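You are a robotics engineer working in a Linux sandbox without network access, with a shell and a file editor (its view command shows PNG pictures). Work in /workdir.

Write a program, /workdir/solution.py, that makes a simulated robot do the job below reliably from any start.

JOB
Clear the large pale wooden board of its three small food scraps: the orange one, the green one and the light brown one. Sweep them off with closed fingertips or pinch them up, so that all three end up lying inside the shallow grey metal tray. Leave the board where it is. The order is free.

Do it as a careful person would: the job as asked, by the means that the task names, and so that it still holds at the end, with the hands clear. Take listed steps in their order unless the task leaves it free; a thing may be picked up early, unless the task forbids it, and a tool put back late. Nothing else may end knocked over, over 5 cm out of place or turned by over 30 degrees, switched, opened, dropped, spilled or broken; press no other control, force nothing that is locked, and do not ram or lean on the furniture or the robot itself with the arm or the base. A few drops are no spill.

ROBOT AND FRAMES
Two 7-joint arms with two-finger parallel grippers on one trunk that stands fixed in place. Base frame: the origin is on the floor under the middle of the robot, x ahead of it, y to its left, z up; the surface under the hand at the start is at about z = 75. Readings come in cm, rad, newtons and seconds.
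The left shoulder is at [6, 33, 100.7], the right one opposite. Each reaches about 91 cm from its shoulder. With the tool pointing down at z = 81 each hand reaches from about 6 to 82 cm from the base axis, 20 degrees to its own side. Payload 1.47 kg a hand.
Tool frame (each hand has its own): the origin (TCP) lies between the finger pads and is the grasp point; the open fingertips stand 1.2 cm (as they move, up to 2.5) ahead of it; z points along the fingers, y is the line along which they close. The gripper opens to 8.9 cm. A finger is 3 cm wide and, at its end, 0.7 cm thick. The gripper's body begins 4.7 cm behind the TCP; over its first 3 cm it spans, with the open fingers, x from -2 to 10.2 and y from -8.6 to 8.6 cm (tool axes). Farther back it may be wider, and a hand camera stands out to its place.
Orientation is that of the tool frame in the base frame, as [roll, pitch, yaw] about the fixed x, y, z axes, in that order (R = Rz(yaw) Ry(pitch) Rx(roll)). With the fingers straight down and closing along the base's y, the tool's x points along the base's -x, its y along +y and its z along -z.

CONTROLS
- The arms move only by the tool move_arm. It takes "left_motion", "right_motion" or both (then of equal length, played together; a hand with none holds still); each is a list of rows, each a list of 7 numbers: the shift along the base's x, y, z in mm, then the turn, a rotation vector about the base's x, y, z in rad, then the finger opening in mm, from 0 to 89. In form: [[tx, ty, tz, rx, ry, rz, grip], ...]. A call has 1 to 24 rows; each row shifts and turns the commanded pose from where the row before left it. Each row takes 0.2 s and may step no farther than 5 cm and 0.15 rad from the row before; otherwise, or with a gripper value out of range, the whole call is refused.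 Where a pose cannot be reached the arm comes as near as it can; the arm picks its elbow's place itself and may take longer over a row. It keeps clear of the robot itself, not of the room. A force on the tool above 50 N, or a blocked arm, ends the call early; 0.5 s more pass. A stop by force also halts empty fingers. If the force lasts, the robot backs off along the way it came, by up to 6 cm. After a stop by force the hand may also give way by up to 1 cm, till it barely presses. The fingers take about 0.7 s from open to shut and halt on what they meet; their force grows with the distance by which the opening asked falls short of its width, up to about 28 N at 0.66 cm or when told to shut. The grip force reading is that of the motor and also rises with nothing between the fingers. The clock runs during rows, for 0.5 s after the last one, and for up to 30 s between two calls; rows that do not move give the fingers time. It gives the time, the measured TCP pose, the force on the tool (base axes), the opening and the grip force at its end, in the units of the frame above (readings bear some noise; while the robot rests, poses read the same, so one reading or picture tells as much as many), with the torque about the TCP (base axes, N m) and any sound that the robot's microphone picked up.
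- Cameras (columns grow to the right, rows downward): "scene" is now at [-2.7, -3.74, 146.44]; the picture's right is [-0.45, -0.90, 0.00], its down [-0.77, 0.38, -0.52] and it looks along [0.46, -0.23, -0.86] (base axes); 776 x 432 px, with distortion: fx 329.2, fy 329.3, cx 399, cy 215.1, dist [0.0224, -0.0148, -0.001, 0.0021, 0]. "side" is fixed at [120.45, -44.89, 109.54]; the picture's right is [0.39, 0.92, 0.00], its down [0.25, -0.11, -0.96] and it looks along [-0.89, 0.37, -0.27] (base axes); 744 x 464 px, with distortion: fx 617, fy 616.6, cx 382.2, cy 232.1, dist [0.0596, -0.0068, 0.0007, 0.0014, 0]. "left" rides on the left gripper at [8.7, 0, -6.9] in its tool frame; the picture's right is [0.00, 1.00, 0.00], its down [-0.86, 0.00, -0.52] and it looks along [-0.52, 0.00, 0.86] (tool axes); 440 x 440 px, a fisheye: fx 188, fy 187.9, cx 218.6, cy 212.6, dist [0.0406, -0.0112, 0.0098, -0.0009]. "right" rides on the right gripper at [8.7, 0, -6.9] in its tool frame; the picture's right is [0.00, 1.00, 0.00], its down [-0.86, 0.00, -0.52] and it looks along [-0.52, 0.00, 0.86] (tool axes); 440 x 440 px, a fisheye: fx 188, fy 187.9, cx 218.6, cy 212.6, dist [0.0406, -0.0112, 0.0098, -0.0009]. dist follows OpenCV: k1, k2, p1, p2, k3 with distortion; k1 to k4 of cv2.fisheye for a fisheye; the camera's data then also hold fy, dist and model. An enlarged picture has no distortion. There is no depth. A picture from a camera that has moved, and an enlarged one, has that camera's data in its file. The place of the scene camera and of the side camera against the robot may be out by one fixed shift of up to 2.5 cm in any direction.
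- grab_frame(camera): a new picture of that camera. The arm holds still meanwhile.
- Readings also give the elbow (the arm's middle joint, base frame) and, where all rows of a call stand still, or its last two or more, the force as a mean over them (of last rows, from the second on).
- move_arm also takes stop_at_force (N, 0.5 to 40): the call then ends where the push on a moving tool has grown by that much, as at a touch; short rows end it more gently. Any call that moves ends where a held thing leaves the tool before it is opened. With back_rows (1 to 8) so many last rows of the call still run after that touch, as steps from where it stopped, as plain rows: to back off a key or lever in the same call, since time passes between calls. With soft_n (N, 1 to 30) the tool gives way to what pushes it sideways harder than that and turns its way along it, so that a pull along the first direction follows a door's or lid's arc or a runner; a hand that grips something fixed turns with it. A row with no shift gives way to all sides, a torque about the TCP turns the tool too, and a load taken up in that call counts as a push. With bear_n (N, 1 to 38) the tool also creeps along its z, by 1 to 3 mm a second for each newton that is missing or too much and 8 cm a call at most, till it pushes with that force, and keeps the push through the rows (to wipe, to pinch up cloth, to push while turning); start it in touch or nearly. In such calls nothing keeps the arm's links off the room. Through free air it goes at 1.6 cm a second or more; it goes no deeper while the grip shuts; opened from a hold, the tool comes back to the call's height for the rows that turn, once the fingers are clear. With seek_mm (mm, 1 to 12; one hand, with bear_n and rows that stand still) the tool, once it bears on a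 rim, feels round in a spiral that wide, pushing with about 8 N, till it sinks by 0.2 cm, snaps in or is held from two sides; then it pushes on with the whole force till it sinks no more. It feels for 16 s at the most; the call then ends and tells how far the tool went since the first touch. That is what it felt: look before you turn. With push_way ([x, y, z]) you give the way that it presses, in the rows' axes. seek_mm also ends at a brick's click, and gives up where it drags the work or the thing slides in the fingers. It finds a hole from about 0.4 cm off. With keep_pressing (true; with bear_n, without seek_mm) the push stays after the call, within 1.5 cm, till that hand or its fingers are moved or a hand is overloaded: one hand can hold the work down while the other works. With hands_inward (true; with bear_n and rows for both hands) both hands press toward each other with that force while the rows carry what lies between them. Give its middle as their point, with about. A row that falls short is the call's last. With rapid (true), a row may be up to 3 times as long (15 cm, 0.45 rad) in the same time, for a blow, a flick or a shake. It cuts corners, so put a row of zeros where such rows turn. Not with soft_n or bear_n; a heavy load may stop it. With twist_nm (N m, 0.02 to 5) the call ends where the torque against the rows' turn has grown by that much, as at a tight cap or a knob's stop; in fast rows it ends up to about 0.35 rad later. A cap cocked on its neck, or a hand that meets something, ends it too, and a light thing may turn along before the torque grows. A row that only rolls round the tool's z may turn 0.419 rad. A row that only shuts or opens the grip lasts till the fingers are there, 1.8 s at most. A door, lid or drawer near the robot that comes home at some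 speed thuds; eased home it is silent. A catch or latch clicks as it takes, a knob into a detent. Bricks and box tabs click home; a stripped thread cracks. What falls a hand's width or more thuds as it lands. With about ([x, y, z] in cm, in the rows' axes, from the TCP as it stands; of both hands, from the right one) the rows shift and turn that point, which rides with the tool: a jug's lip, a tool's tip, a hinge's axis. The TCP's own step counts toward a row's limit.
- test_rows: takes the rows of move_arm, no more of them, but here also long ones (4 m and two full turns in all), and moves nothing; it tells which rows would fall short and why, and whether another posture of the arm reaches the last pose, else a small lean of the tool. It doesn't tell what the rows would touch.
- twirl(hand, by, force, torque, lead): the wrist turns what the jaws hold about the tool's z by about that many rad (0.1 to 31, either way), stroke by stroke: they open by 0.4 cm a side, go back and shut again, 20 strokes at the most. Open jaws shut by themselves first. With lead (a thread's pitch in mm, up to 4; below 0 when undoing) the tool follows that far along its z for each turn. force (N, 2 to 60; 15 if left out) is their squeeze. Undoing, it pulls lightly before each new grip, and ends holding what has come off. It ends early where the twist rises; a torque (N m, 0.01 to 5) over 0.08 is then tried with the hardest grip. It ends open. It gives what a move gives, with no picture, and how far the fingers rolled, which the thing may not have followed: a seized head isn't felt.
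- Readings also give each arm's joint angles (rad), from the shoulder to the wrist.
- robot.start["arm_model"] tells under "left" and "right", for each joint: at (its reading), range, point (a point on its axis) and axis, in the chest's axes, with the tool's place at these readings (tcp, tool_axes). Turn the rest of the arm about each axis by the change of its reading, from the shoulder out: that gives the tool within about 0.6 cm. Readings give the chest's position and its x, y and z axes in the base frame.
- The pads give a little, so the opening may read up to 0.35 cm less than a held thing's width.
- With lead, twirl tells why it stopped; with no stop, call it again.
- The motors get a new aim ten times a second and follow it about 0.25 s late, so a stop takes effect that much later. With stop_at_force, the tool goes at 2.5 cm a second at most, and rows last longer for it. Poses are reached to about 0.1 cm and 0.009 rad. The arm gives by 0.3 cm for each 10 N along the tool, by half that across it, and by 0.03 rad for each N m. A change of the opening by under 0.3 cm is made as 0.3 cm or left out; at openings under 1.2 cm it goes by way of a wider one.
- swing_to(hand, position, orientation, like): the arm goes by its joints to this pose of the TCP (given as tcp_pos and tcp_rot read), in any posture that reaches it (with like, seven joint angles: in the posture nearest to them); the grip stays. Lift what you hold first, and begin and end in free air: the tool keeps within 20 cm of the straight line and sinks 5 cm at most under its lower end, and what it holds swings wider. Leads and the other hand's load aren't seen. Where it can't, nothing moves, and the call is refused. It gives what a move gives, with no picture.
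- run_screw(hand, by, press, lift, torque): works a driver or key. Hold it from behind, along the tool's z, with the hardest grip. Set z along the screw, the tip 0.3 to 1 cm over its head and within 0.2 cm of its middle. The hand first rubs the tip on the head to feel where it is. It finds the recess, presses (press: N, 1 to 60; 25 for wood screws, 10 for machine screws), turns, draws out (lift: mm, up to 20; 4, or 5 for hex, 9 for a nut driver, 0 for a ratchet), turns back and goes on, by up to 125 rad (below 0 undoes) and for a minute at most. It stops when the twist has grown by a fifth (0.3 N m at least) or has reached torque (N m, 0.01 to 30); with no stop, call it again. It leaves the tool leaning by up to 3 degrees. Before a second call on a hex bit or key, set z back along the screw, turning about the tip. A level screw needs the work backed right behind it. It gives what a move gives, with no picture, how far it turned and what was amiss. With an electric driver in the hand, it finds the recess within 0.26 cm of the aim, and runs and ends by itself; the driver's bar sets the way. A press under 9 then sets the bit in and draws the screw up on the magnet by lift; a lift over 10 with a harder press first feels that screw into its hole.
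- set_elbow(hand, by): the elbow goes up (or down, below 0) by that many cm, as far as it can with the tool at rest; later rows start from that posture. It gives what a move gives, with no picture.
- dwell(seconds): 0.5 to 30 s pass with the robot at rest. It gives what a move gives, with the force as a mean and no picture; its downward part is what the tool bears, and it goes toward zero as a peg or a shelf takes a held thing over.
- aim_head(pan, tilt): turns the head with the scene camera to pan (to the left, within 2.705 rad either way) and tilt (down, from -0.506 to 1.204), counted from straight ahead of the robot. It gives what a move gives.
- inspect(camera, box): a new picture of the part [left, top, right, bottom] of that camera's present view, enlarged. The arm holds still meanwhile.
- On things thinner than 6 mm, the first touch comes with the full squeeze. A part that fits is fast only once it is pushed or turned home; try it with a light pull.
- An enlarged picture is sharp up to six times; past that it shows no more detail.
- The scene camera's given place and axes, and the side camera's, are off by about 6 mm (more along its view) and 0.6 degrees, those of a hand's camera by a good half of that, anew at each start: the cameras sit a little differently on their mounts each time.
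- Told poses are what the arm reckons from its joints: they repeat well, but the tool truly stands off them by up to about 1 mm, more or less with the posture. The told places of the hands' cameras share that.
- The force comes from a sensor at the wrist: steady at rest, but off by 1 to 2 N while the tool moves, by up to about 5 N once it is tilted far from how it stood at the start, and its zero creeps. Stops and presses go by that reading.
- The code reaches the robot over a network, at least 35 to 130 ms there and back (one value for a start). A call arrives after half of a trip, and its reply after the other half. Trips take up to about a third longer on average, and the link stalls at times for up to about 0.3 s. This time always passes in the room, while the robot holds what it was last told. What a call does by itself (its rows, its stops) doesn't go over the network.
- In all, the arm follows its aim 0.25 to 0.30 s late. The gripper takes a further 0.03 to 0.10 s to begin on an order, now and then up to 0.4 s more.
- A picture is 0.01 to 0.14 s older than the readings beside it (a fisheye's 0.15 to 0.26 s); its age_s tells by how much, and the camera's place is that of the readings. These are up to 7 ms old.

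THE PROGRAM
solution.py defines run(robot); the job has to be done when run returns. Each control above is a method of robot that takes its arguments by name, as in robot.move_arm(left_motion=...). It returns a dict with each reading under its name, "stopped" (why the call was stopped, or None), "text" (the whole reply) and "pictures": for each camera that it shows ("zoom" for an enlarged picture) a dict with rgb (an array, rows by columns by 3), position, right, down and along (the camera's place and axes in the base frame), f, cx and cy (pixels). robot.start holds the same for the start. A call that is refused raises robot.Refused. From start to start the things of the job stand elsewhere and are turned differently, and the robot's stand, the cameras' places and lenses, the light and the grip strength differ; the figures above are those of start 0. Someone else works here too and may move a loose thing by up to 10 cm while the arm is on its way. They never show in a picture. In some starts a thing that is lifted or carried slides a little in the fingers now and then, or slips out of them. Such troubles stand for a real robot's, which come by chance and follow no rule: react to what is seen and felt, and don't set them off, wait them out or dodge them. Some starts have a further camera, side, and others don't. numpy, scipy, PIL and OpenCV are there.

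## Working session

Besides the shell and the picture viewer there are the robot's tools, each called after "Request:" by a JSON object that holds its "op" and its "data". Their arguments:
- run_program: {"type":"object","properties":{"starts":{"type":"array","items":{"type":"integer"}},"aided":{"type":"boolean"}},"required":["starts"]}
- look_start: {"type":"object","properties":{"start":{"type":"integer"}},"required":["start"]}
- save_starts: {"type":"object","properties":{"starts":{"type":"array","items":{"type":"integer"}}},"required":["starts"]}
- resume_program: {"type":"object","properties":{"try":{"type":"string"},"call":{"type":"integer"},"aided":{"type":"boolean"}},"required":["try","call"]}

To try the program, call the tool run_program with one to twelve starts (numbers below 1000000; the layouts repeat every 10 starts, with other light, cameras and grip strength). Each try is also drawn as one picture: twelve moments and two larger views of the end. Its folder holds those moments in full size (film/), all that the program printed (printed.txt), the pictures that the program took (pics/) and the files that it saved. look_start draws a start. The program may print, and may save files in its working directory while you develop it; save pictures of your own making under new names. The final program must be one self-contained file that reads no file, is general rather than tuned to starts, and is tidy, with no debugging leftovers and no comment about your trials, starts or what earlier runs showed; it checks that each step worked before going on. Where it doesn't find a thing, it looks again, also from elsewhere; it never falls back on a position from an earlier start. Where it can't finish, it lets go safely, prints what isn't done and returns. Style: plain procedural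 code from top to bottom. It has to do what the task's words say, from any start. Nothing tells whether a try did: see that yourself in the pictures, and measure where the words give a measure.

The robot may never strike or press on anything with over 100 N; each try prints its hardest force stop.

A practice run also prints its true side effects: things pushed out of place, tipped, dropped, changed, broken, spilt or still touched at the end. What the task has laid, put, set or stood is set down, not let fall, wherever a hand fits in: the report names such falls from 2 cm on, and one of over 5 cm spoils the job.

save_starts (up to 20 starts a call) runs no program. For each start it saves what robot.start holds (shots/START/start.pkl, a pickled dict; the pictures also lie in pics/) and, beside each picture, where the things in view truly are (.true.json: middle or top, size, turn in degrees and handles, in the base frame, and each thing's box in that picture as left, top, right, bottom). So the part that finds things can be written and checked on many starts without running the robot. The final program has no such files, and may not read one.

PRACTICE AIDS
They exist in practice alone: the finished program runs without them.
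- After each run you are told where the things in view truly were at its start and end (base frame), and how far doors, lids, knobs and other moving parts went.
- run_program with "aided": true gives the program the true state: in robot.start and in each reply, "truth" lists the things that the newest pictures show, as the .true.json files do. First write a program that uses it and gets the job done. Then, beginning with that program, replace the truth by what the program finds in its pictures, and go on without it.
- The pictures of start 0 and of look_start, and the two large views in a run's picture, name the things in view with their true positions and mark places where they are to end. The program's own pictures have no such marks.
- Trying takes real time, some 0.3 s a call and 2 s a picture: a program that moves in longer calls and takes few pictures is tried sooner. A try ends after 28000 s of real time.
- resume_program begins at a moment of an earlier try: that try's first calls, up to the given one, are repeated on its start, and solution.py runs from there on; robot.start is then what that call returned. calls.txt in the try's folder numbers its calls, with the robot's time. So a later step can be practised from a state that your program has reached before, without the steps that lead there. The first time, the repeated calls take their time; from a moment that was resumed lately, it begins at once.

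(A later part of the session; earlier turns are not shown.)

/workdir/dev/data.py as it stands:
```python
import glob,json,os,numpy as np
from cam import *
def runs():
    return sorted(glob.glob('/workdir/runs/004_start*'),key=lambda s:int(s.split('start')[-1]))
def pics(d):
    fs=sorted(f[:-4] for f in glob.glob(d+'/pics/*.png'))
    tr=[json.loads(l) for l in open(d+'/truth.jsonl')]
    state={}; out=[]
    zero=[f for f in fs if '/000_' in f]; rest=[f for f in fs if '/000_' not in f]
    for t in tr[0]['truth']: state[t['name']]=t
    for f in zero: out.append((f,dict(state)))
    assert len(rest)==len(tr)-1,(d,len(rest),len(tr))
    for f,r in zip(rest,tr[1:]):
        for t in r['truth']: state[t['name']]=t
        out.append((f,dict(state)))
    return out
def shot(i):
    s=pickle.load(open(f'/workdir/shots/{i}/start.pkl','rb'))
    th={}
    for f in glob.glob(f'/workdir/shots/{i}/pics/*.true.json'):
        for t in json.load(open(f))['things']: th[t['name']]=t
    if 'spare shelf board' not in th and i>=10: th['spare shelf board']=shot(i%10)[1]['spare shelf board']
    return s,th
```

View /workdir/pics/a.png

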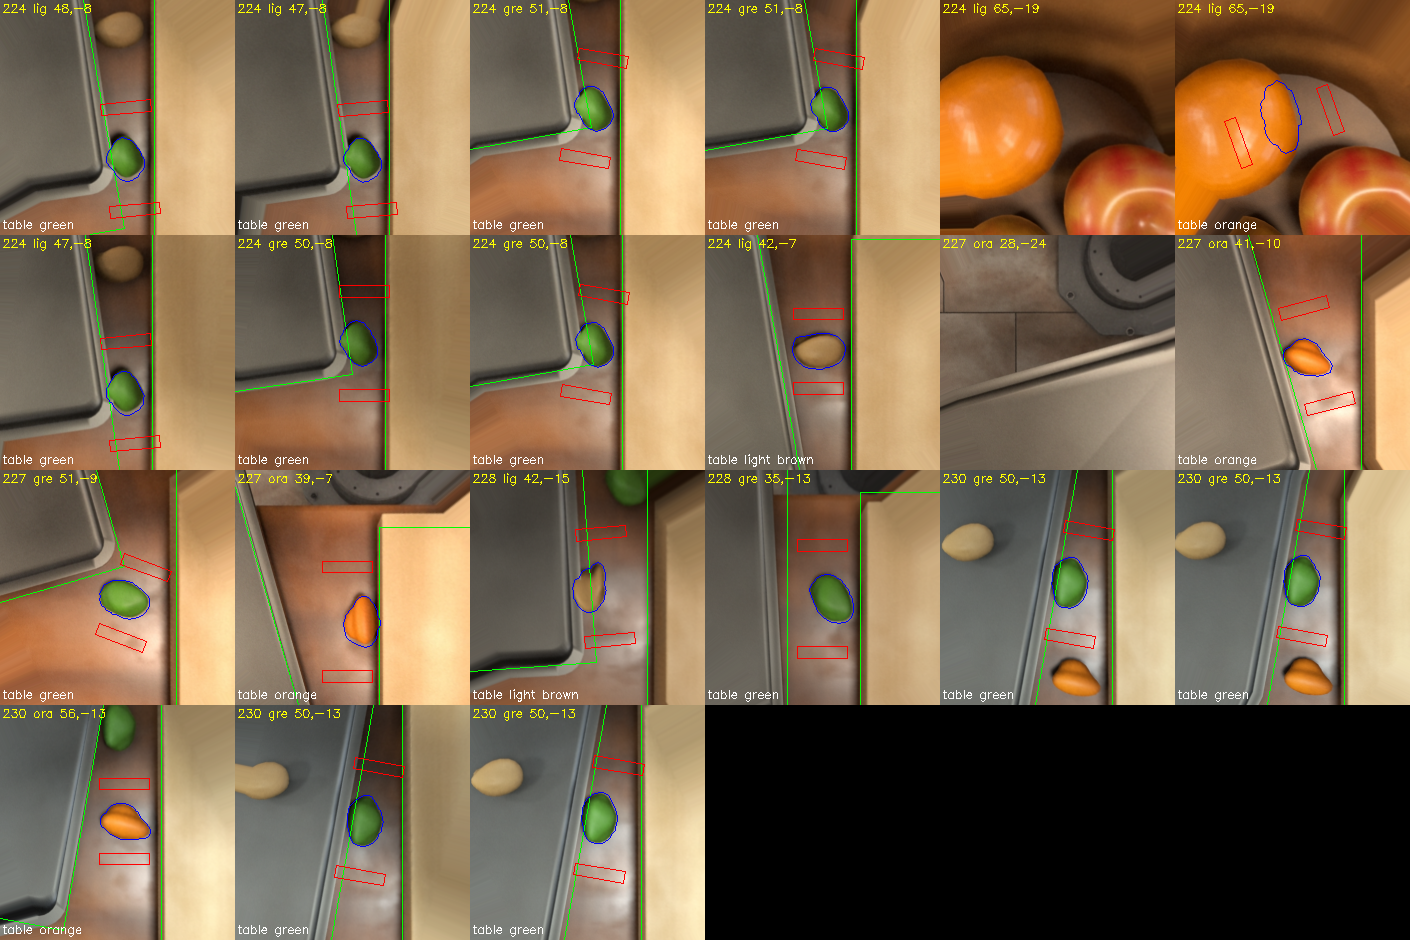

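```bash
cd /workdir && cat dev/mk.sh && wc -l dev/master.py && sed -n 1,380p dev/master.py
```

```text
#!/bin/sh
# usage: dev/mk.sh [tail]
cd /workdir
if [ -n "$1" ]; then cat dev/master.py dev/tail_$1.py > solution.py; else cp dev/master.py solution.py; fi
python3 -c "import ast;ast.parse(open('/workdir/solution.py').read())" && echo built $1
722 dev/master.py
"""Clear the three food scraps from the wooden board into the metal tray.

The work goes in rounds: park the hands, survey the table, pinch up one scrap,
carry it low over the table and set it down by touch. A scrap that was moved or
has slipped is simply found again by the next survey.

Lengths are in cm and angles in rad, in the base frame.
"""
import cv2
import numpy as np
from scipy import ndimage
from scipy.spatial.transform import Rotation

COLOURS = ("orange", "green", "light brown")
TABLE_Z = 75.0              # first guess, replaced by a touch on the board
BOARD_SIZE, BOARD_TOP = (36.0, 42.0), 3.0
TRAY_SIZE, TRAY_RIM, TRAY_FLOOR = (23.5, 33.6), 2.0, 0.4
SCRAP_MIDDLE = 0.8          # height of a scrap's middle over what it lies on

SIDE = {"left": 1, "right": -1}
SHOULDER = {"left": np.array([6.0, 33.0]), "right": np.array([6.0, -33.0])}
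REACH = 70.5                # level distance from the shoulder, tool pointing down
CAMERA_OUT, CAMERA_UP = 8.7, 6.9
TWIST_RANGE = (0.65, 5.65)  # wrist turns that keep clear of the joint's ends
PARK = np.array([42.0, 46.0, 108.0])
CARRY_CLEARANCE = 1.3       # fingertips over the board while carrying
ROUNDS, TRIES_PER_PLACE = 18, 6


# ---------------------------------------------------------------- geometry

def direction(angle):
    return np.array([np.cos(angle), np.sin(angle)])


def distance(a, b):
    return np.linalg.norm(np.asarray(a)[..., :2] - np.asarray(b)[..., :2], axis=-1)


def ramp(value, zero, one):
    return np.clip((value - zero) / (one - zero), 0, 1)


def rect_axes(rect):
    return np.array([direction(rect["yaw"]), direction(rect["yaw"] + np.pi / 2)])


def corners(rect):
    signs = np.array([[1, 1], [1, -1], [-1, -1], [-1, 1]])
    return rect["xy"] + (signs * rect["size"] / 2) @ rect_axes(rect)


def depth_inside(rect, xy):
    """How far points lie inside a rectangle; below zero they are outside."""
    local = (np.asarray(xy) - rect["xy"]) @ rect_axes(rect).T
    return (rect["size"] / 2 - np.abs(local)).min(-1)


def depth_in_work_area(board, tray, xy):
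    """The same for the area spanned by the board and the tray together."""
    hull = cv2.convexHull(np.vstack([corners(board), corners(tray)]).astype(np.float32))
    return cv2.pointPolygonTest(hull, (float(xy[0]), float(xy[1])), True)


def free_spot(rect, hands, near, scraps, inset, spacing):
    """A spot in a rectangle that the hands reach, close to near and well clear of the scraps."""
    a, b = [np.arange(-half + inset, half - inset + 0.01, 0.5) for half in rect["size"] / 2]
    spots = rect["xy"] + np.stack(np.meshgrid(a, b), -1).reshape(-1, 2) @ rect_axes(rect)
    room = np.min([np.full(len(spots), spacing + 2)] + [distance(spots, s["xy"]) for s in scraps], 0)
    usable = np.all([room > spacing] + [distance(spots, SHOULDER[hand]) < REACH for hand in hands], 0)
    return spots[usable][(distance(spots, near) - 3 * room)[usable].argmin()] if usable.any() else None


# ---------------------------------------------------------------- pictures

def project(picture, points):
    """Pixel (column, row) of base-frame points."""
    rays = np.asarray(points, float) - picture["position"]
    x, y, z = rays @ picture["right"], rays @ picture["down"], rays @ picture["along"]
    k = picture.get("dist")
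    if picture.get("model") == "fisheye":
        radius = np.hypot(x, y) + 1e-9
        angle = np.arctan2(radius, z)
        scale = angle * np.polyval([k[3], k[2], k[1], k[0], 1], angle ** 2) / radius
        a, b = x * scale, y * scale
    else:
        a, b = x / np.maximum(z, 1e-3), y / np.maximum(z, 1e-3)
        if k is not None:
            r2 = np.minimum(a * a + b * b, 3.0)
            scale = np.polyval([k[4], k[1], k[0], 1], r2)
            a, b = (a * scale + 2 * k[2] * a * b + k[3] * (r2 + 2 * a * a),
                    b * scale + 2 * k[3] * a * b + k[2] * (r2 + 2 * b * b))
    return np.stack([picture["f"] * a + picture["cx"],
                     picture.get("fy", picture["f"]) * b + picture["cy"]], -1)


def top_view(picture, centre, half, z, cell):
    """Map a picture onto a level square, with rows along x and columns along y.

    Gives the tone (log brightness, redness, yellowness), the place of the first
    cell, which cells are in view, and the size of a pixel on the square.
    """
    n = int(round(half / cell))
    steps = cell * np.arange(-n, n + 1)
    grid = np.stack(np.meshgrid(centre[0] + steps, centre[1] + steps, [z], indexing="ij"), -1)[:, :, 0]
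    uv = project(picture, grid).astype(np.float32)
    rgb = picture["rgb"].astype(np.float32)
    rows, columns = rgb.shape[:2]
    seen = ((uv > 1) & (uv < [columns - 2, rows - 2])).all(-1)
    if picture.get("model") == "fisheye":
        seen &= distance(uv, [picture["cx"], picture["cy"]]) < 0.48 * columns
    stride = float(np.clip(distance(uv[n, n + 1], uv[n, n]), 0.05, 20))
    if stride > 1.2:
        rgb = cv2.GaussianBlur(rgb, (0, 0), 0.45 * stride)
    flat = cv2.remap(rgb, uv[..., 0], uv[..., 1], cv2.INTER_LINEAR, borderMode=cv2.BORDER_REPLICATE)
    red, green, blue = np.log(flat + 12).transpose(2, 0, 1)
    tone = np.stack([(red + green + blue) / 3, red - green, (red + green) / 2 - blue], -1)
    return tone, grid[0, 0, :2], seen, cell / stride


def sharp_edges(tone, width, weights):
    """Gradients along x and y of edges about width cells wide; soft shadows drop out."""
    band = cv2.GaussianBlur(tone, (0, 0), width) - cv2.GaussianBlur(tone, (0, 0), 4 * width)
    band *= np.float32(weights) * np.float32(width / 8)
    return np.stack([cv2.Sobel(band, cv2.CV_32F, 0, 1), cv2.Sobel(band, cv2.CV_32F, 1, 0)])


def edge_across(edges, angle):
    cos, sin = np.float32(direction(angle))
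    return np.linalg.norm(edges[0] * cos + edges[1] * sin, axis=-1)


def like_metal(tone, roughness):
    grey = ramp(np.abs(tone[..., 1]), 0.28, 0.18) * ramp(np.abs(tone[..., 2]), 0.38, 0.26)
    return grey * ramp(roughness, 0.035, 0.015)


def like_pale_wood(tone, roughness):
    pale = ramp(tone[..., 0], 4.3, 4.8) * ramp(tone[..., 1], 0.45, 0.32) * ramp(tone[..., 2], 0.05, 0.16)
    return pale * ramp(roughness, 0.09, 0.05)


def find_rectangle(picture, centre, half, z, size, material):
    """The best level rectangle in reach with this size, four edges and the right filling, or None."""
    cell = 0.4
    tone, origin, seen, _ = top_view(picture, centre, half, z, cell)
    edges = sharp_edges(tone, 1.0, [1, 1.5, 1.5])
    filling = material(tone, np.linalg.norm(edges, axis=(0, 3))) * seen
    places = origin + cell * np.indices(seen.shape).transpose(1, 2, 0)
    in_reach = np.minimum(*[distance(places, shoulder) for shoulder in SHOULDER.values()]) < REACH + 5
    a, b = np.round(np.array(size) / 2 / cell).astype(int)
    middle = (len(seen) // 2, len(seen) // 2)
    best, best_score = None, 0.5
    for degrees in range(0, 180, 2):
        yaw = np.radians(degrees)
        turn = cv2.getRotationMatrix2D(middle, -degrees, 1)
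        one, two = edge_across(edges, yaw), edge_across(edges, yaw + np.pi / 2)
        one, two = ramp(one - 1.5 * two, 0.0035, 0.035) * seen, ramp(two - 1.5 * one, 0.0035, 0.035) * seen
        one, two, inner, allowed = [cv2.warpAffine(layer.astype(np.float32), turn, seen.shape)
                                    for layer in (one, two, filling, in_reach)]
        one = cv2.blur(cv2.dilate(one, np.ones((3, 1))), (2 * b - 7, 1))
        two = cv2.blur(cv2.dilate(two, np.ones((1, 3))), (1, 2 * a - 7))
        sides = [np.roll(one, a, 0), np.roll(one, -a, 0), np.roll(two, b, 1), np.roll(two, -b, 1)]
        filled = ramp(cv2.blur(inner, (2 * b - 13, 2 * a - 13)), 0.3, 0.75)
        score = cv2.GaussianBlur(np.maximum(sides, 0.02).prod(0) ** 0.35 * filled * allowed, (0, 0), 1)
        row, column = np.unravel_index(score.argmax(), score.shape)
        if score[row, column] > best_score:
            best_score = score[row, column]
            at = (cv2.invertAffineTransform(turn) @ [column, row, 1])[::-1]
            best = {"xy": origin + cell * at, "yaw": yaw, "size": np.array(size)}
    return best


def enclosure(edges, cell):
    """For each cell, how well edges surround it on all sides at a scrap's radius."""
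    reach = int(2.2 / cell)
    sides = []
    for angle in np.arange(8) * np.pi / 8:
        strength = edge_across(edges, angle)
        for way in (direction(angle)[::-1] / cell, -direction(angle)[::-1] / cell):
            ray = np.zeros((2 * reach + 1, 2 * reach + 1), np.uint8)
            cv2.line(ray, np.round(reach + 0.8 * way).astype(int), np.round(reach + 2.1 * way).astype(int), 1)
            sides.append(cv2.dilate(strength, ray, borderType=cv2.BORDER_REPLICATE))
    return cv2.GaussianBlur(np.sort(sides, 0)[1:6].mean(0), (0, 0), 0.2 / cell)


def trace_outline(edges, at, cell, typical):
    """The smooth closed line round a cell that follows the edges best, and their strength on it."""
    count = 48
    rays = direction(np.arange(count) * 2 * np.pi / count).T
    radii = np.arange(0.55, 2.5, 0.05)
    spots = (at + rays[:, None] * radii[:, None] / cell).astype(np.float32)
    along_x, along_y = [cv2.remap(layer, spots[..., 1], spots[..., 0], cv2.INTER_LINEAR) for layer in edges]
    strength = np.linalg.norm(along_x * rays[:, :1, None] + along_y * rays[:, 1:, None], axis=-1)
    gain = np.sqrt(np.minimum(strength / typical, 2.0)) * radii ** 0.35
    bend = 12 * np.log(radii[:, None] / radii) ** 2
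    total, links = np.zeros(len(radii)), []
    for row in np.tile(gain, (3, 1)):
        options = total - bend
        links.append(options.argmax(1))
        total = options.max(1) + row
    path = [total.argmax()]
    for link in links[:0:-1]:
        path.append(link[path[-1]])
    chosen = np.arange(count), path[::-1][count:2 * count]
    return spots[chosen], strength[chosen]


def closed_all_round(strength):
    """Whether an outline has no two weak ends facing each other, as a piece of a stripe has."""
    ends = ndimage.uniform_filter1d(strength + np.roll(strength, len(strength) // 2), 3, mode="wrap") / 2
    return ends.min() > max(0.027, 0.3 * np.median(strength))


def scrap_colour(inside, around):
    """The kind of scrap that has these tones inside and round it, or None."""
    brightness, redness, yellowness = np.median(inside, 0)
    contrast = np.percentile(distance(around[:, 1:], (redness, yellowness)), 25)
    mottling = np.percentile(distance(inside[:, 1:], (redness, yellowness)), 75)
    if yellowness < 0.27:
        return None
    if redness < -0.06 and contrast > 0.3:
        return "green"
    if redness + yellowness > 1.08 and contrast > 0.35:
        return "orange"
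    if brightness > 4.25 and redness < 0.4 and contrast > 0.07 and mottling < max(0.15, 0.6 * contrast):
        return "light brown"
    return None


def find_scraps(picture, centre, half, z):
    """Small coloured lumps with a closed outline on a level square, the clearest first."""
    cell = 0.05 if half < 8 else 0.1
    tone, origin, seen, pixel = top_view(picture, centre, half, z, cell)
    edges = sharp_edges(tone, max(0.08, 0.7 * pixel) / cell, [0.7, 2, 2.5])
    score = enclosure(edges, cell)
    peaks = (score == ndimage.maximum_filter(score, int(1.6 / cell))) & (score > 0.025)
    peaks &= ndimage.minimum_filter(seen, int(2.4 / cell), mode="constant")
    scraps = []
    for peak in sorted(map(tuple, np.argwhere(peaks)), key=lambda p: -score[p])[:300]:
        at = np.array(peak)
        for _ in range(2):
            outline, strength = trace_outline(edges, at, cell, score[peak])
            moments = cv2.moments(outline)
            at = np.array([moments["m10"], moments["m01"]]) / moments["m00"]
        spokes = outline - at
        inside, around = [tone[tuple(np.clip(np.round(at + part), 0, len(tone) - 1).astype(int).T)] for part in (
            np.vstack([0.3 * spokes, 0.5 * spokes, 0.7 * spokes]),
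            spokes * (1 + 0.6 / cell / np.linalg.norm(spokes, axis=1, keepdims=True)))]
        widths = np.ptp(cell * outline @ direction(np.arange(36) * np.pi / 36), axis=0)
        scrap = {"xy": origin + cell * at, "z": z, "outline": cell * spokes,
                 "colour": scrap_colour(inside, around), "eye": np.asarray(picture["position"])}
        if (scrap["colour"] and 1.2 < widths.min() < 3.2 and 2.1 < widths.max() < 4.4 and closed_all_round(strength)
                and all(distance(scrap["xy"], other["xy"]) > 1.4 for other in scraps)):
            scraps.append(scrap)
    return scraps


def fit_near_edge(picture, board, z, xy):
    """The board, shifted so that its side next to a place lies where the picture's brightness drops."""
    local = rect_axes(board) @ (xy - board["xy"])
    side = np.argmin(board["size"] / 2 - np.abs(local))
    outward = rect_axes(board)[side] * np.sign(local[side])
    tone, origin, seen, _ = top_view(picture, xy, 5.0, z, 0.1)
    places = origin + 0.1 * np.argwhere(seen)
    beyond = (places - board["xy"]) @ outward - board["size"][side] / 2
    bands = np.arange(-20, 21)
    profile = ndimage.median(tone[seen][:, 0], np.round(beyond / 0.1).astype(int) + 100, bands + 100)
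    drop = [np.min(profile[k - 5:k]) - np.min(profile[k:k + 3]) for k in range(5, len(bands) - 3)]
    return dict(board, xy=board["xy"] + outward * 0.1 * bands[5 + np.argmax(drop)])


def seen_at_height(scrap, z):
    """Where a scrap lies if its middle is at this height on the same line of sight."""
    eye = scrap["eye"]
    return eye[:2] + (scrap["xy"] - eye[:2]) * (eye[2] - z) / (eye[2] - scrap["z"])


def settle(scrap, scene):
    """Add what the scrap lies on, that surface's height, and its place at that height."""
    table = scene["table_z"]
    if depth_inside(scene["board"], seen_at_height(scrap, table + BOARD_TOP + SCRAP_MIDDLE)) > -0.3:
        on, surface = "board", table + BOARD_TOP
    elif depth_inside(scene["tray"], seen_at_height(scrap, table + TRAY_FLOOR + SCRAP_MIDDLE)) > 0.9:
        on, surface = "tray", table + TRAY_FLOOR
    else:
        on, surface = "table", table
    z = surface + SCRAP_MIDDLE
    outline = scrap["outline"] * (scrap["eye"][2] - z) / (scrap["eye"][2] - scrap["z"])
    return dict(scrap, on=on, surface=surface, xy=seen_at_height(scrap, z), z=z, outline=outline)


def plainly_seen(scrap, scene):
    """Whether a scrap lies where no edge or other thing can be mistaken for one."""
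    return scrap["on"] == "tray" or depth_inside(scene["board"], scrap["xy"]) > 2.5


def add_scraps(scene, sightings):
    """Enter new sightings; by an edge or on the table only a colour that is missing elsewhere counts."""
    known = scene["scraps"]
    for scrap in sorted((settle(s, scene) for s in sightings), key=lambda s: not plainly_seen(s, scene)):
        if any(distance(scrap["xy"], other["xy"]) < (3.0 if other["colour"] == scrap["colour"] else 1.4)
               for other in known):
            continue
        counted = [other["colour"] for other in known if plainly_seen(other, scene)]
        if plainly_seen(scrap, scene) or (len(counted) < len(COLOURS) and scrap["colour"] not in counted and
                                          depth_in_work_area(scene["board"], scene["tray"], scrap["xy"]) > -1.0):
            known.append(scrap)


# ---------------------------------------------------------------- moving

def bearing(hand, xy):
    return np.arctan2(xy[1] - SHOULDER[hand][1], xy[0] - SHOULDER[hand][0])


def twist_for(hand, xy, yaw):
    """The wrist's turn, from 0 to a full circle, that gives the downward tool this yaw."""
    return (SIDE[hand] * (yaw - bearing(hand, xy))) % (2 * np.pi)


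def yaw_for(hand, xy, twist):
    return bearing(hand, xy) + SIDE[hand] * twist


def pointing_down(yaw):
    """At yaw 0 the fingers close along y and the camera is on the robot's side, facing forward."""
    return Rotation.from_euler("xyz", [np.pi, 0, np.pi + yaw])


def tip_length(opening):
    """How far the fingertips stand ahead of the TCP; they travel on an arc."""
    return np.interp(opening, [0, 1.5, 2.4, 3.5, 4.5, 5.5, 7.0, 8.9], [2.43, 2.54, 2.55, 2.49, 2.38, 2.24, 1.9, 1.24])


def tool_pose(now, hand):
    return np.array(now[hand + "_tcp_pos"], float), now[hand + "_tcp_rot"][2] - np.pi


def play(robot, now, hand, rows, **options):
    """Run rows of [shift in cm, turn, opening in cm]; False if they were stopped."""
    rows = np.array(rows, float) * [10, 10, 10, 1, 1, 1, 10]
    for part in np.array_split(rows, -(-len(rows) // 24)):
        now.update(robot.move_arm(**{hand + "_motion": part.tolist()}, **options))
        if now["stopped"]:
            return False
    return True


def move(robot, now, hand, goal, yaw, opening, step=4.5):
    """Go straight to a downward pose, easing in and out; False if it was not reached."""
    here, yaw_here = tool_pose(now, hand)
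    turn = (yaw_for(hand, goal, twist_for(hand, goal, yaw))
            - yaw_for(hand, here, twist_for(hand, here, yaw_here)))
    turned = Rotation.from_euler("z", turn) * Rotation.from_euler("xyz", now[hand + "_tcp_rot"])
    lean = (pointing_down(yaw) * turned.inv()).as_rotvec()
    shift = np.asarray(goal) - here
    count = max(1, np.linalg.norm(shift) / step, (abs(turn) + np.linalg.norm(lean)) / 0.14)
    shares = np.array([0.5] + [1.0] * (int(np.ceil(count)) - 1) + [0.5, 0.0])
    rows = [[*(shift * share), *((lean + [0, 0, turn]) * share), opening] for share in shares / shares.sum()]
    return play(robot, now, hand, rows) and np.linalg.norm(tool_pose(now, hand)[0] - goal) < 0.6


def rise(robot, now, hand, z, opening, step=2.5):
    here, yaw = tool_pose(now, hand)
    return here[2] >= z or move(robot, now, hand, [*here[:2], z], yaw, opening, step)


def touch_down(robot, now, hand, opening, surface, below=1.2):
    """Sink gently to a surface; gives the fingertips' height at the touch, or None.

    A stop well above the surface counts only if it happens twice at one height.
    """
    previous = None
    for _ in range(4):
        tips = tool_pose(now, hand)[0][2] - tip_length(now[hand + "_opening"])
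        quick = max(0, int((tips - surface - 1.4) / 0.45))
        slow = max(1, int(np.ceil((tips - 0.45 * quick - surface + below) / 0.18)))
        rows = [[0, 0, -drop, 0, 0, 0, opening] for drop in [0.45] * quick + [0.18] * slow]
        if play(robot, now, hand, rows, stop_at_force=2.5):
```

```bash
cd /workdir && sed -n 380,800p dev/master.py; cat dev/tail_rec.py; cat dev/dbg4.py
```

```text
        if play(robot, now, hand, rows, stop_at_force=2.5):
            return None
        tips = tool_pose(now, hand)[0][2] - tip_length(now[hand + "_opening"])
        if abs(tips - surface) < 0.45 or (previous is not None and previous - tips < 0.2):
            break
        previous = tips
        play(robot, now, hand, [[0, 0, 0.3, 0, 0, 0, opening]])
    return tips


def holding(now, hand):
    return 0.5 < now[hand + "_opening"] < 4.0 and now[hand + "_gripper_force"] > 5


def park(robot, now, hand):
    """Take an empty hand up and out to its side, elbow up, its camera facing the table."""
    place = PARK * [1, SIDE[hand], 1]
    here = tool_pose(now, hand)[0]
    twist = TWIST_RANGE[1]
    yaw = yaw_for(hand, place, twist)
    if np.linalg.norm(here - place) < 1.0 and abs(now[hand + "_joint angles"][6] - (twist - np.pi)) < 0.8:
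        return
    rise(robot, now, hand, TABLE_Z + 12, now[hand + "_opening"])
    if here[2] < TABLE_Z + 22 and move(robot, now, hand, place, yaw, 8.9):
        return
    rise(robot, now, hand, TABLE_Z + 24, 8.9)
    posture = [-SIDE[hand] * bearing(hand, place), -0.35, 0, 2.1, 0, 1.4, twist - np.pi]
    try:
        now.update(robot.swing_to(hand=hand, position=place.tolist(), like=[float(q) for q in posture],
                                  orientation=pointing_down(yaw).as_euler("xyz").tolist()))
    except robot.Refused:
        move(robot, now, hand, place, yaw, 8.9)


def nearest_hand(xy):
    return min(SIDE, key=lambda hand: distance(xy, SHOULDER[hand]))


# ---------------------------------------------------------------- looking

def grab(robot, camera):
    return robot.grab_frame(camera=camera)["pictures"][camera]


def enlarge(robot, camera, view, centre, radius, z):
    """An enlarged picture of a level disc; view is the camera's present whole picture."""
    rim = [[*(centre + radius * direction(angle)), z] for angle in np.arange(16) * np.pi / 8]
    rows, columns = view["rgb"].shape[:2]
    uv = np.clip(project(view, rim), 0, [columns - 1, rows - 1])
    if np.ptp(uv, axis=0).min() < 12:
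        return view
    return robot.inspect(camera=camera, box=[int(v) for v in (*uv.min(0), *uv.max(0))])["pictures"]["zoom"]


def look_at(robot, hand, xy, radius, z):
    """A hand camera's enlarged picture of a place, and the scraps in it."""
    picture = enlarge(robot, hand, grab(robot, hand), xy, radius, z)
    return picture, find_scraps(picture, xy, radius, z)


def put_camera_over(robot, now, hand, xy, z, twist=4.7):
    """Bring a hand's camera to height z over a place, or as near as the arm reaches."""
    yaw = yaw_for(hand, xy, twist)
    arm = xy + CAMERA_OUT * direction(yaw) - SHOULDER[hand]
    limit = REACH - 0.4 * max(0, z - CAMERA_UP - 90)
    goal = SHOULDER[hand] + arm * min(1, limit / np.linalg.norm(arm))
    return move(robot, now, hand, [*goal, z - CAMERA_UP], yaw, 5.5)


def survey(robot, now, table_z):
    """Find the board, the tray and the scraps with the hands parked; None if that fails."""
    for hand in ("right", "left"):
        park(robot, now, hand)
    for pan, tilt, last_view in ((0, 0.98, False), (-0.45, 0.9, False), (0.45, 0.9, False), (-0.1, 0.85, True)):
        if distance(now["head pan, tilt"], (pan, tilt)) > 0.03:
            now.update(robot.aim_head(pan=pan, tilt=tilt))
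        view = grab(robot, "scene")
        board = find_rectangle(view, (55, 0), 68, table_z + BOARD_TOP, BOARD_SIZE, like_pale_wood)
        rough_tray = find_rectangle(view, (55, 0), 68, table_z + TRAY_RIM, TRAY_SIZE, like_metal)
        if not (board and rough_tray):
            continue

        # A hand's camera is placed more exactly than the head's, so the tray ties the two together.
        hand = nearest_hand(rough_tray["xy"])
        search = rough_tray["xy"], 28, table_z + TRAY_RIM, TRAY_SIZE, like_metal
        tray = find_rectangle(grab(robot, hand), *search)
        if not tray:
            put_camera_over(robot, now, hand, rough_tray["xy"], table_z + 38, TWIST_RANGE[1])
            tray = find_rectangle(grab(robot, hand), *search)
            park(robot, now, hand)
        if not tray or distance(tray["xy"], rough_tray["xy"]) > 6.0:
            if not last_view:
                continue
            tray = rough_tray
        error = tray["xy"] - rough_tray["xy"]
        scene = {"board": dict(board, xy=board["xy"] + error), "tray": tray, "table_z": table_z, "scraps": []}

        sightings = []
        for rect, z in ((board, table_z + BOARD_TOP + SCRAP_MIDDLE), (rough_tray, table_z + SCRAP_MIDDLE)):
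            picture = enlarge(robot, "scene", view, rect["xy"], 29, z)
            picture = dict(picture, position=picture["position"] + np.append(error, 0))
            sightings += find_scraps(picture, rect["xy"] + error, 29, z)
        add_scraps(scene, sightings)
        return scene
    return None


def search_closely(robot, now, scene):
    """Go over the work area with the hands' cameras till all scraps are accounted for."""
    board, tray, table_z = scene["board"], scene["tray"], scene["table_z"]
    between = (board["xy"] + 1.3 * tray["xy"]) / 2.3
    places = [between, tray["xy"]] + [(corner + rect["xy"]) / 2 for rect in (board, tray) for corner in corners(rect)]
    for hand in SIDE:
        for xy in (xy for xy in places if nearest_hand(xy) == hand):
            put_camera_over(robot, now, hand, xy, table_z + 30)
            add_scraps(scene, look_at(robot, hand, xy, 14, table_z + 2.2)[1])
            if len(scene["scraps"]) >= len(COLOURS):
                break
        park(robot, now, hand)
        if len(scene["scraps"]) >= len(COLOURS):
            return


def bare_tray_below(robot, now, hand, floor_z):
    """Whether the hand's camera sees plain metal under the fingers."""
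    here, yaw = tool_pose(now, hand)
    tone, _, _, _ = top_view(grab(robot, hand), here[:2] - 1.6 * direction(yaw), 2.3, floor_z, 0.15)
    roughness = np.linalg.norm(sharp_edges(tone, 1.0, [0.5, 1, 1]), axis=(0, 3))
    return like_metal(tone, roughness).mean() > 0.84


def feel_table_height(robot, now, scene):
    """Touch a bare spot of the board; gives the table's height, or None."""
    board = scene["board"]
    hand = nearest_hand(board["xy"])
    spot = free_spot(board, [hand], board["xy"], scene["scraps"], 7.0, 8.5)
    if spot is None:
        return None
    top = scene["table_z"] + BOARD_TOP
    yaw = yaw_for(hand, spot, 5.0)
    if not move(robot, now, hand, [*spot, top + 7], yaw, 2.5):
        return None
    touched = touch_down(robot, now, hand, 2.5, top, below=3.0)
    rise(robot, now, hand, top + 7, 2.5)
    return None if touched is None else touched - BOARD_TOP


# ---------------------------------------------------------------- pinching and setting down

def plan_pinch(hand, scrap, scene):
    """Place, yaw and opening of a narrow pinch whose fingers come down clear of other things."""
    walls = [scene["board"], scene["tray"]] if scrap["on"] == "table" else []
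    best, best_cost = None, np.inf
    for yaw in np.arange(36) * np.pi / 36:
        flat, closing = direction(yaw), direction(yaw + np.pi / 2)
        span = scrap["outline"] @ closing
        middle = scrap["xy"] + closing * (span.max() + span.min()) / 2
        for play_room in (2.8, 1.6):
            opening = np.ptp(span) + play_room
            fingers = np.array([a * flat + b * (opening / 2 + 0.9) * closing
                                for a in (-1.5, 0, 1.5) for b in (-1, -0.5, 0.5, 1)])
            for aside in (0, 0.3, -0.3, 0.6, -0.6, 0.9, -0.9):
                xy = middle + aside * flat
                gaps = [1.0] + [-depth_inside(wall, xy + fingers).max() for wall in walls]
                gaps += [distance(xy + fingers, other["xy"]).min() - 1.6 for other in scene["scraps"]]
                cost = np.ptp(span) - 3.0 * min(gaps) + 0.8 * abs(aside) - 0.2 * play_room
                if cost < best_cost:
                    best, best_cost = (xy, yaw, opening), cost
    xy, yaw, opening = best
    twist = TWIST_RANGE[1] - (TWIST_RANGE[1] - twist_for(hand, xy, yaw)) % np.pi
    return xy, yaw_for(hand, xy, twist), opening


def look_from_above(robot, now, hand, rough, scene, tries):
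    """Find a scrap again from close by; gives it and its surroundings as seen there, or None twice."""
    table_z = scene["table_z"]
    put_camera_over(robot, now, hand, rough["xy"], table_z + 19.5 + 2 * (tries % 2), (4.7, 4.0, 5.4)[tries % 3])
    picture, close = look_at(robot, hand, rough["xy"], 6.5, rough["z"])
    close.sort(key=lambda s: distance(s["xy"], rough["xy"]) + 3 * (s["colour"] != rough["colour"]))
    if not close or distance(close[0]["xy"], rough["xy"]) > 4.2:
        return None, None
    board, tray = [dict(scene[name], xy=scene[name]["xy"] + close[0]["xy"] - rough["xy"]) for name in ("board", "tray")]
    if abs(depth_inside(board, close[0]["xy"])) < 3.0:
        board = fit_near_edge(picture, board, table_z + BOARD_TOP, close[0]["xy"])
    local = dict(scene, board=board, tray=tray, scraps=close[1:])
    return settle(close[0], local), local


def pinch_up(robot, now, hand, rough, scene, tries):
    """Pinch a scrap and lift it; gives where it lay, or None."""
    table_z = scene["table_z"]
    scrap, local = look_from_above(robot, now, hand, rough, scene, tries)
    if scrap is None or scrap["on"] == "tray":
        print("The %s scrap is not where it was seen." % rough["colour"])
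        return None

    xy, yaw, opening = plan_pinch(hand, scrap, local)
    xy = xy + direction(yaw) * (0, 0, 0.4, -0.4, 0.8, -0.8)[tries % 6]
    if not move(robot, now, hand, [*xy, table_z + BOARD_TOP + 7], yaw, opening):
        print("The hand did not get over the %s scrap." % scrap["colour"])
        return None
    if tries == 0 and scrap["on"] == "board":
        _, below = look_at(robot, hand, scrap["xy"], 4.5, scrap["z"])
        if all(distance(s["xy"], scrap["xy"]) > 1.3 for s in below):
            print("The %s scrap is no longer under the hand." % scrap["colour"])
            return None

    tips = touch_down(robot, now, hand, opening, scrap["surface"])
    if tips is None or tips > scrap["surface"] + 0.8:
        print("The fingers did not come down beside the %s scrap." % scrap["colour"])
        return None
    # The fingertips reach farther as they close, so the hand first gives way by that much.
    give = tip_length(2.4) - tip_length(opening) + 0.12
    play(robot, now, hand, [[0, 0, give, 0, 0, 0, opening], [0, 0, 0, 0, 0, 0, opening], [0, 0, 0, 0, 0, 0, 0]])
    if holding(now, hand):
        rise(robot, now, hand, table_z + BOARD_TOP + CARRY_CLEARANCE + tip_length(2.4), 0, step=0.8)
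    if not holding(now, hand):
        print("The %s scrap is not in the fingers." % scrap["colour"])
        return None
    return dict(scrap, xy=xy)


def carry(robot, now, hand, xy, yaw, table_z):
    """Take the held scrap low over the table; False if it was lost or the hand was held up."""
    z = table_z + BOARD_TOP + CARRY_CLEARANCE + tip_length(2.4)
    return (rise(robot, now, hand, z - 0.2, 0, step=0.8)
            and move(robot, now, hand, [*xy, z], yaw, 0, step=2.5) and holding(now, hand))


def set_down(robot, now, hand, surface):
    """Lower the held scrap till it touches and let go; False if nothing was felt below."""
    if touch_down(robot, now, hand, 0, surface) is None:
        return False
    opening = max(now[hand + "_opening"], 2.2) + 1.7
    play(robot, now, hand, [[0, 0, 0.05, 0, 0, 0, opening]] + [[0, 0, 0, 0, 0, 0, opening]] * 3)
    rise(robot, now, hand, surface + 7.5, opening)
    return True


def let_go(robot, now, hand, scene):
    """If the hand still holds something, set it down on what lies below."""
    if holding(now, hand):
        over_board = depth_inside(scene["board"], tool_pose(now, hand)[0][:2]) > -2
        set_down(robot, now, hand, scene["table_z"] + over_board * BOARD_TOP)


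def plan_route(rough, scene):
    """The hand, its goal and what lies there: the tray, else a spot that both hands reach."""
    board, tray = scene["board"], scene["tray"]
    others = [s for s in scene["scraps"] if s is not rough]
    # Between the middles of the tray and the board, the tray is sure to rest on the table.
    supported = tray["xy"] + 7.0 * (board["xy"] - tray["xy"]) / distance(board["xy"], tray["xy"])
    hands = sorted(SIDE, key=lambda hand: distance(rough["xy"], SHOULDER[hand]))
    for hand in hands:
        spot = free_spot(tray, [hand], supported, others, 5.0, 4.8)
        if spot is not None and distance(rough["xy"], SHOULDER[hand]) < REACH - 1:
            return hand, spot, "tray"
    return hands[0], free_spot(board, hands, tray["xy"], others, 7.0, 7.0), "board"


def move_one_scrap(robot, now, rough, scene, tries, doubted):
    """Pinch up one scrap and set it down at its goal; False if a step failed."""
    hand, spot, goal = plan_route(rough, scene)
    if spot is None:
        print("There is no free spot in reach for the %s scrap." % rough["colour"])
        return False
    if hand != nearest_hand(scene["board"]["xy"]):
        park(robot, now, nearest_hand(scene["board"]["xy"]))
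    scrap = pinch_up(robot, now, hand, rough, scene, tries)
    if scrap is None:
        return False

    table_z = scene["table_z"]
    pinch_yaw = tool_pose(now, hand)[1]
    way = scene["tray"]["xy"] - scene["board"]["xy"]
    yaw = yaw_for(hand, spot, np.clip(twist_for(hand, spot, np.arctan2(way[1], way[0])), *TWIST_RANGE))
    if not carry(robot, now, hand, spot, yaw, table_z):
        print("The %s scrap did not arrive over the %s." % (scrap["colour"], goal))
        let_go(robot, now, hand, scene)
        return False

    surface = table_z + (TRAY_FLOOR if goal == "tray" else BOARD_TOP)
    confirmed = goal == "board" or any(distance(scene["tray"]["xy"], xy) < 1.5 for xy in doubted)
    if (confirmed or bare_tray_below(robot, now, hand, surface)) and set_down(robot, now, hand, surface):
        print("The %s scrap was set down on the %s." % (scrap["colour"], goal))
        return True
    print("No clear floor under the %s scrap; it goes back." % scrap["colour"])
    doubted.append(scene["tray"]["xy"])
    carry(robot, now, hand, scrap["xy"], pinch_yaw, table_z)
    let_go(robot, now, hand, scene)
    return False


# ---------------------------------------------------------------- the job

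def waiting_scraps(scene, failures):
    """The scraps outside the tray with their failed tries, least tried and nearest to the tray first."""
    waiting = [(sum(distance(s["xy"], xy) < 2.5 for xy in failures), s) for s in scene["scraps"] if s["on"] != "tray"]
    waiting = [(int(tries), s) for tries, s in waiting if tries < TRIES_PER_PLACE]
    return sorted(waiting, key=lambda entry: (entry[0] // 2, distance(entry[1]["xy"], scene["tray"]["xy"])))


def run(robot):
    now = dict(robot.start)
    table_z, felt = TABLE_Z, False
    failures, doubted = [], []
    scene = None
    for rounds_left in range(ROUNDS, -1, -1):
        try:
            scene = survey(robot, now, table_z)
            if scene is None:
                print("Not done: the board and the tray were not both found.")
                return
            if not waiting_scraps(scene, failures) and len(scene["scraps"]) < len(COLOURS):
                search_closely(robot, now, scene)
            waiting = waiting_scraps(scene, failures)
            if not waiting or rounds_left == 0:
                break

            if not felt:
                height = feel_table_height(robot, now, scene)
                if height is not None:
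                    felt, table_z = True, height
                    if abs(height - scene["table_z"]) > 0.7:
                        continue
                    scene["table_z"] = table_z

            tries, scrap = waiting[0]
            if not move_one_scrap(robot, now, scrap, scene, tries, doubted):
                failures.append(scrap["xy"])
        except robot.Refused as refusal:
            print("A call was refused:", refusal)
        for hand in SIDE:
            if scene is not None:
                let_go(robot, now, hand, scene)

    scraps = scene["scraps"] if scene else []
    in_tray = [s["colour"] for s in scraps if s["on"] == "tray"]
    if len(in_tray) >= len(COLOURS) and len(in_tray) == len(scraps):
        print("Done: the three scraps lie in the tray and the board is clear.")
    else:
        print("Not done: in the tray are", in_tray or "no scraps", "and outside it",
              ["%s on the %s" % (s["colour"], s["on"]) for s in scraps if s["on"] != "tray"] or "none was found")


import pickle
NAMES = {'potato scrap': 'light brown', 'orange peel scrap': 'orange', 'lime scrap': 'green'}
class Spy:
    def __init__(self, robot):
        self.robot, self.start, self.Refused = robot, robot.start, robot.Refused
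        self.truth = {t['name']: t for t in robot.start.get('truth', [])}
        self.log = []
    def __getattr__(self, name):
        def call(**kw):
            r = getattr(self.robot, name)(**kw)
            for t in r.get('truth') or []:
                self.truth[t['name']] = t
            return r
        return call
real_run, real_find, real_survey = run, find_scraps, survey
def watch(spy):
    g = globals()
    def find(picture, centre, half, z):
        spy.log.append(dict(picture=picture, centre=np.array(centre), half=half, z=z, truth=dict(spy.truth)))
        return real_find(picture, centre, half, z)
    def surv(robot, now, table_z):
        scene = real_survey(robot, now, table_z)
        if scene:
            spy.log[-1]['scene'] = scene
            print('  seen', ' '.join('%s/%s/%.0f,%.0f' % (s['colour'][:3], s['on'][:2], *s['xy']) for s in scene['scraps']))
        return scene
    g['find_scraps'], g['survey'] = find, surv
def scatter(spy, now, kinds, rng):
    scene = real_survey(spy, now, 75.0)
    tr = spy.truth['cookie sheet']
    tray = dict(xy=np.array(tr['centre'][:2]), yaw=np.radians(tr['yaw']), size=np.array(TRAY_SIZE))
    bxy = np.array(spy.truth['orange peel scrap']['centre'][:2]) + [10, -5]
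    board = dict(xy=bxy, yaw=0.0, size=np.array(BOARD_SIZE))
    scene.update(board=board, tray=tray)
    used = []
    for name, kind in zip(NAMES, kinds):
        if kind is None:
            continue
        rough = dict(xy=np.array(spy.truth[name]['centre'][:2]), colour=NAMES[name], surface=78.0, z=78.8, on='board')
        if pinch_up(spy, now, 'left', rough, scene, 0) is None:
            continue
        for _ in range(200000):
            p = np.array([rng.uniform(bxy[0] - 14, bxy[0] - 1), rng.uniform(-40, 35)])
            b, t = depth_inside(board, p), depth_inside(tray, p)
            ok = dict(gap=b < -1.2 and t < -1.2 and p[1] < bxy[1] - 21 and p[1] > tray['xy'][1] + 9,
                      edge=0.8 < b < 2 and p[1] < bxy[1], rim=1.5 < t < 3 and p[1] > tray['xy'][1] + 5,
                      onrim=-0.3 < t < 1 and p[1] > tray['xy'][1] + 5, board=b > 4, tray=t > 4)[kind]
            if ok and distance(p, SHOULDER['left']) < 69 and all(distance(p, u) > 7 for u in used):
                break
        else:
            print('no place', kind); p = rough['xy']
        used.append(p)
        carry(spy, now, 'left', p, yaw_for('left', p, rng.uniform(3.9, 5.6)), 75.0)
        play(spy, now, 'left', [[0, 0, 0, 0, 0, 0, 4.0]] * 3)
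        rise(spy, now, 'left', 90, 4.0)
    park(spy, now, 'left')
    spy.grab_frame(camera='scene')
    print('scattered', [(n[:3], k, spy.truth[n]['centre'], spy.truth[n]['tilt']) for n, k in zip(NAMES, kinds)])
def run(robot):
    spy = Spy(robot); now = dict(robot.start)
    seed = int(robot.start['pictures']['scene']['rgb'].sum()) % 100000
    rng = np.random.default_rng(seed)
    kinds = [('gap', 'gap', 'tray'), ('gap', 'tray', 'gap'), ('tray', 'gap', 'gap')][seed % 3]
    scatter(spy, now, kinds, rng)
    watch(spy)
    spy.start = now
    real_run(spy)
    pickle.dump(spy.log, open('log.pkl', 'wb'))
from feat import *
def rgb(T):
    l,r,y=T.transpose(2,0,1); m=l+y/3; b=l-2*y/3
    return np.clip(np.exp(np.stack([b,m-r/2,m+r/2],-1))-12,0,255).astype(np.uint8)
ims=[]
for d in sys.argv[1:]:
    L=pickle.load(open(d+'/log.pkl','rb')); scene=None
    for e in L:
        scene=e.get('scene',scene)
        if e['half']!=6.5: continue
        rough=min(scene['scraps'],key=lambda s:distance(s['xy'],e['centre'])); rough=dict(rough,xy=e['centre'])
        close=find_scraps(e['picture'],e['centre'],6.5,e['z'])
        close.sort(key=lambda s: distance(s["xy"], rough["xy"]) + 3 * (s["colour"] != rough["colour"]))
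        tone,o,_,_=top_view(e['picture'],e['centre'],7,77,0.06); im=np.ascontiguousarray(rgb(tone))
        px=lambda p:np.round((np.asarray(p)-o)[...,::-1]/0.06).astype(np.int32)
        if close and distance(close[0]['xy'],rough['xy'])<4.2:
            board, tray = [dict(scene[name], xy=scene[name]["xy"] + close[0]["xy"] - rough["xy"]) for name in ("board", "tray")]
            if abs(depth_inside(board, close[0]["xy"])) < 3.0: board = fit_near_edge(e['picture'], board, 78, close[0]["xy"])
            local=dict(scene,board=board,tray=tray,scraps=close[1:]); s=settle(close[0],local)
            xy,yaw,op=plan_pinch('left',s,local)
            for r in (board,tray): cv2.polylines(im,[px(corners(r))],True,(0,255,0),1)
            cv2.polylines(im,[px(s['xy']+s['outline'])],True,(255,0,0),1)
            f,c=direction(yaw),direction(yaw+np.pi/2)
            for b in (-1,1): cv2.polylines(im,[px([xy+a*f+b*(op/2+t)*c for a,t in((-1.5,0),(1.5,0),(1.5,.7),(-1.5,.7))])],True,(0,0,255),1)
            cv2.putText(im,s['on']+' '+s['colour'],(2,228),0,0.4,(255,255,255),1)
        cv2.putText(im,d[-3:]+' %s %.0f,%.0f'%(rough['colour'][:3],*rough['xy']),(2,12),0,0.4,(0,255,255),1); ims.append(im)
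while len(ims)%6: ims.append(ims[0]*0)
cv2.imwrite('/workdir/pics/a.png',np.vstack([np.hstack(ims[i:i+6]) for i in range(0,len(ims),6)]))
```

```bash
cd /workdir && ls runs runs/013* | head -60; cat dev/feat.py | head -20; python3 - <<'E'
import re
s=open('dev/dbg4.py').read()
s=s.replace('''board, tray = [dict(scene[name], xy=scene[name]["xy"] + close[0]["xy"] - rough["xy"]) for name in ("board", "tray")]''','''board, tray = scene["board"], scene["tray"]
            if close[0]["colour"]==rough["colour"]: board=dict(board, xy=board["xy"] + close[0]["xy"] - rough["xy"])''')
open('dev/dbg4.py','w').write(s)
E
python3 dev/dbg4.py runs/013_start224 runs/013_start227 runs/013_start228 runs/013_start230
```

```text
runs:
002_start0
003_start0
003_start1
003_start2
004_start11
004_start13
004_start15
004_start3
004_start4
004_start5
004_start6
004_start7
004_start8
004_start9
007_start100
008_start201
008_start203
008_start205
009_start200
009_start202
009_start204
009_start206
009_start207
009_start208
009_start209
010_start211
010_start213
010_start214
010_start215
010_start217
010_start218
010_start219
010_start220
011_start101
011_start102
011_start103
011_start104
011_start105
011_start106
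011_start107
011_start108
011_start109
011_start110
012_start224
012_start227
012_start228
012_start230
012_start233
012_start235
013_start224
013_start227
013_start228
013_start230

runs/013_start224:
calls.txt
film
film.png
log.pkl
import sys,glob,pickle,collections
sys.path.insert(0,'/workdir/dev')
import numpy as np, cv2
from scipy import ndimage
import master as S
from master import *
from data import shot
names={'potato scrap':'light brown','orange peel scrap':'orange','lime scrap':'green'}
def cands(picture, centre, half, z):
    cell = 0.05 if half < 8 else 0.1
    tone, origin, seen, pixel = top_view(picture, centre, half, z, cell)
    edges = sharp_edges(tone, max(0.08, 0.7 * pixel) / cell, [0.7, 2, 2.5])
    score = enclosure(edges, cell)
    peaks = (score == ndimage.maximum_filter(score, int(1.6 / cell))) & (score > 0.015)
    peaks &= ndimage.minimum_filter(seen, int(2.4 / cell), mode="constant")
    out=[]
    for peak in sorted(map(tuple, np.argwhere(peaks)), key=lambda p: -score[p])[:300]:
        at = np.array(peak)
        for _ in range(2):
            outline, strength = trace_outline(edges, at, cell, score[peak])
```

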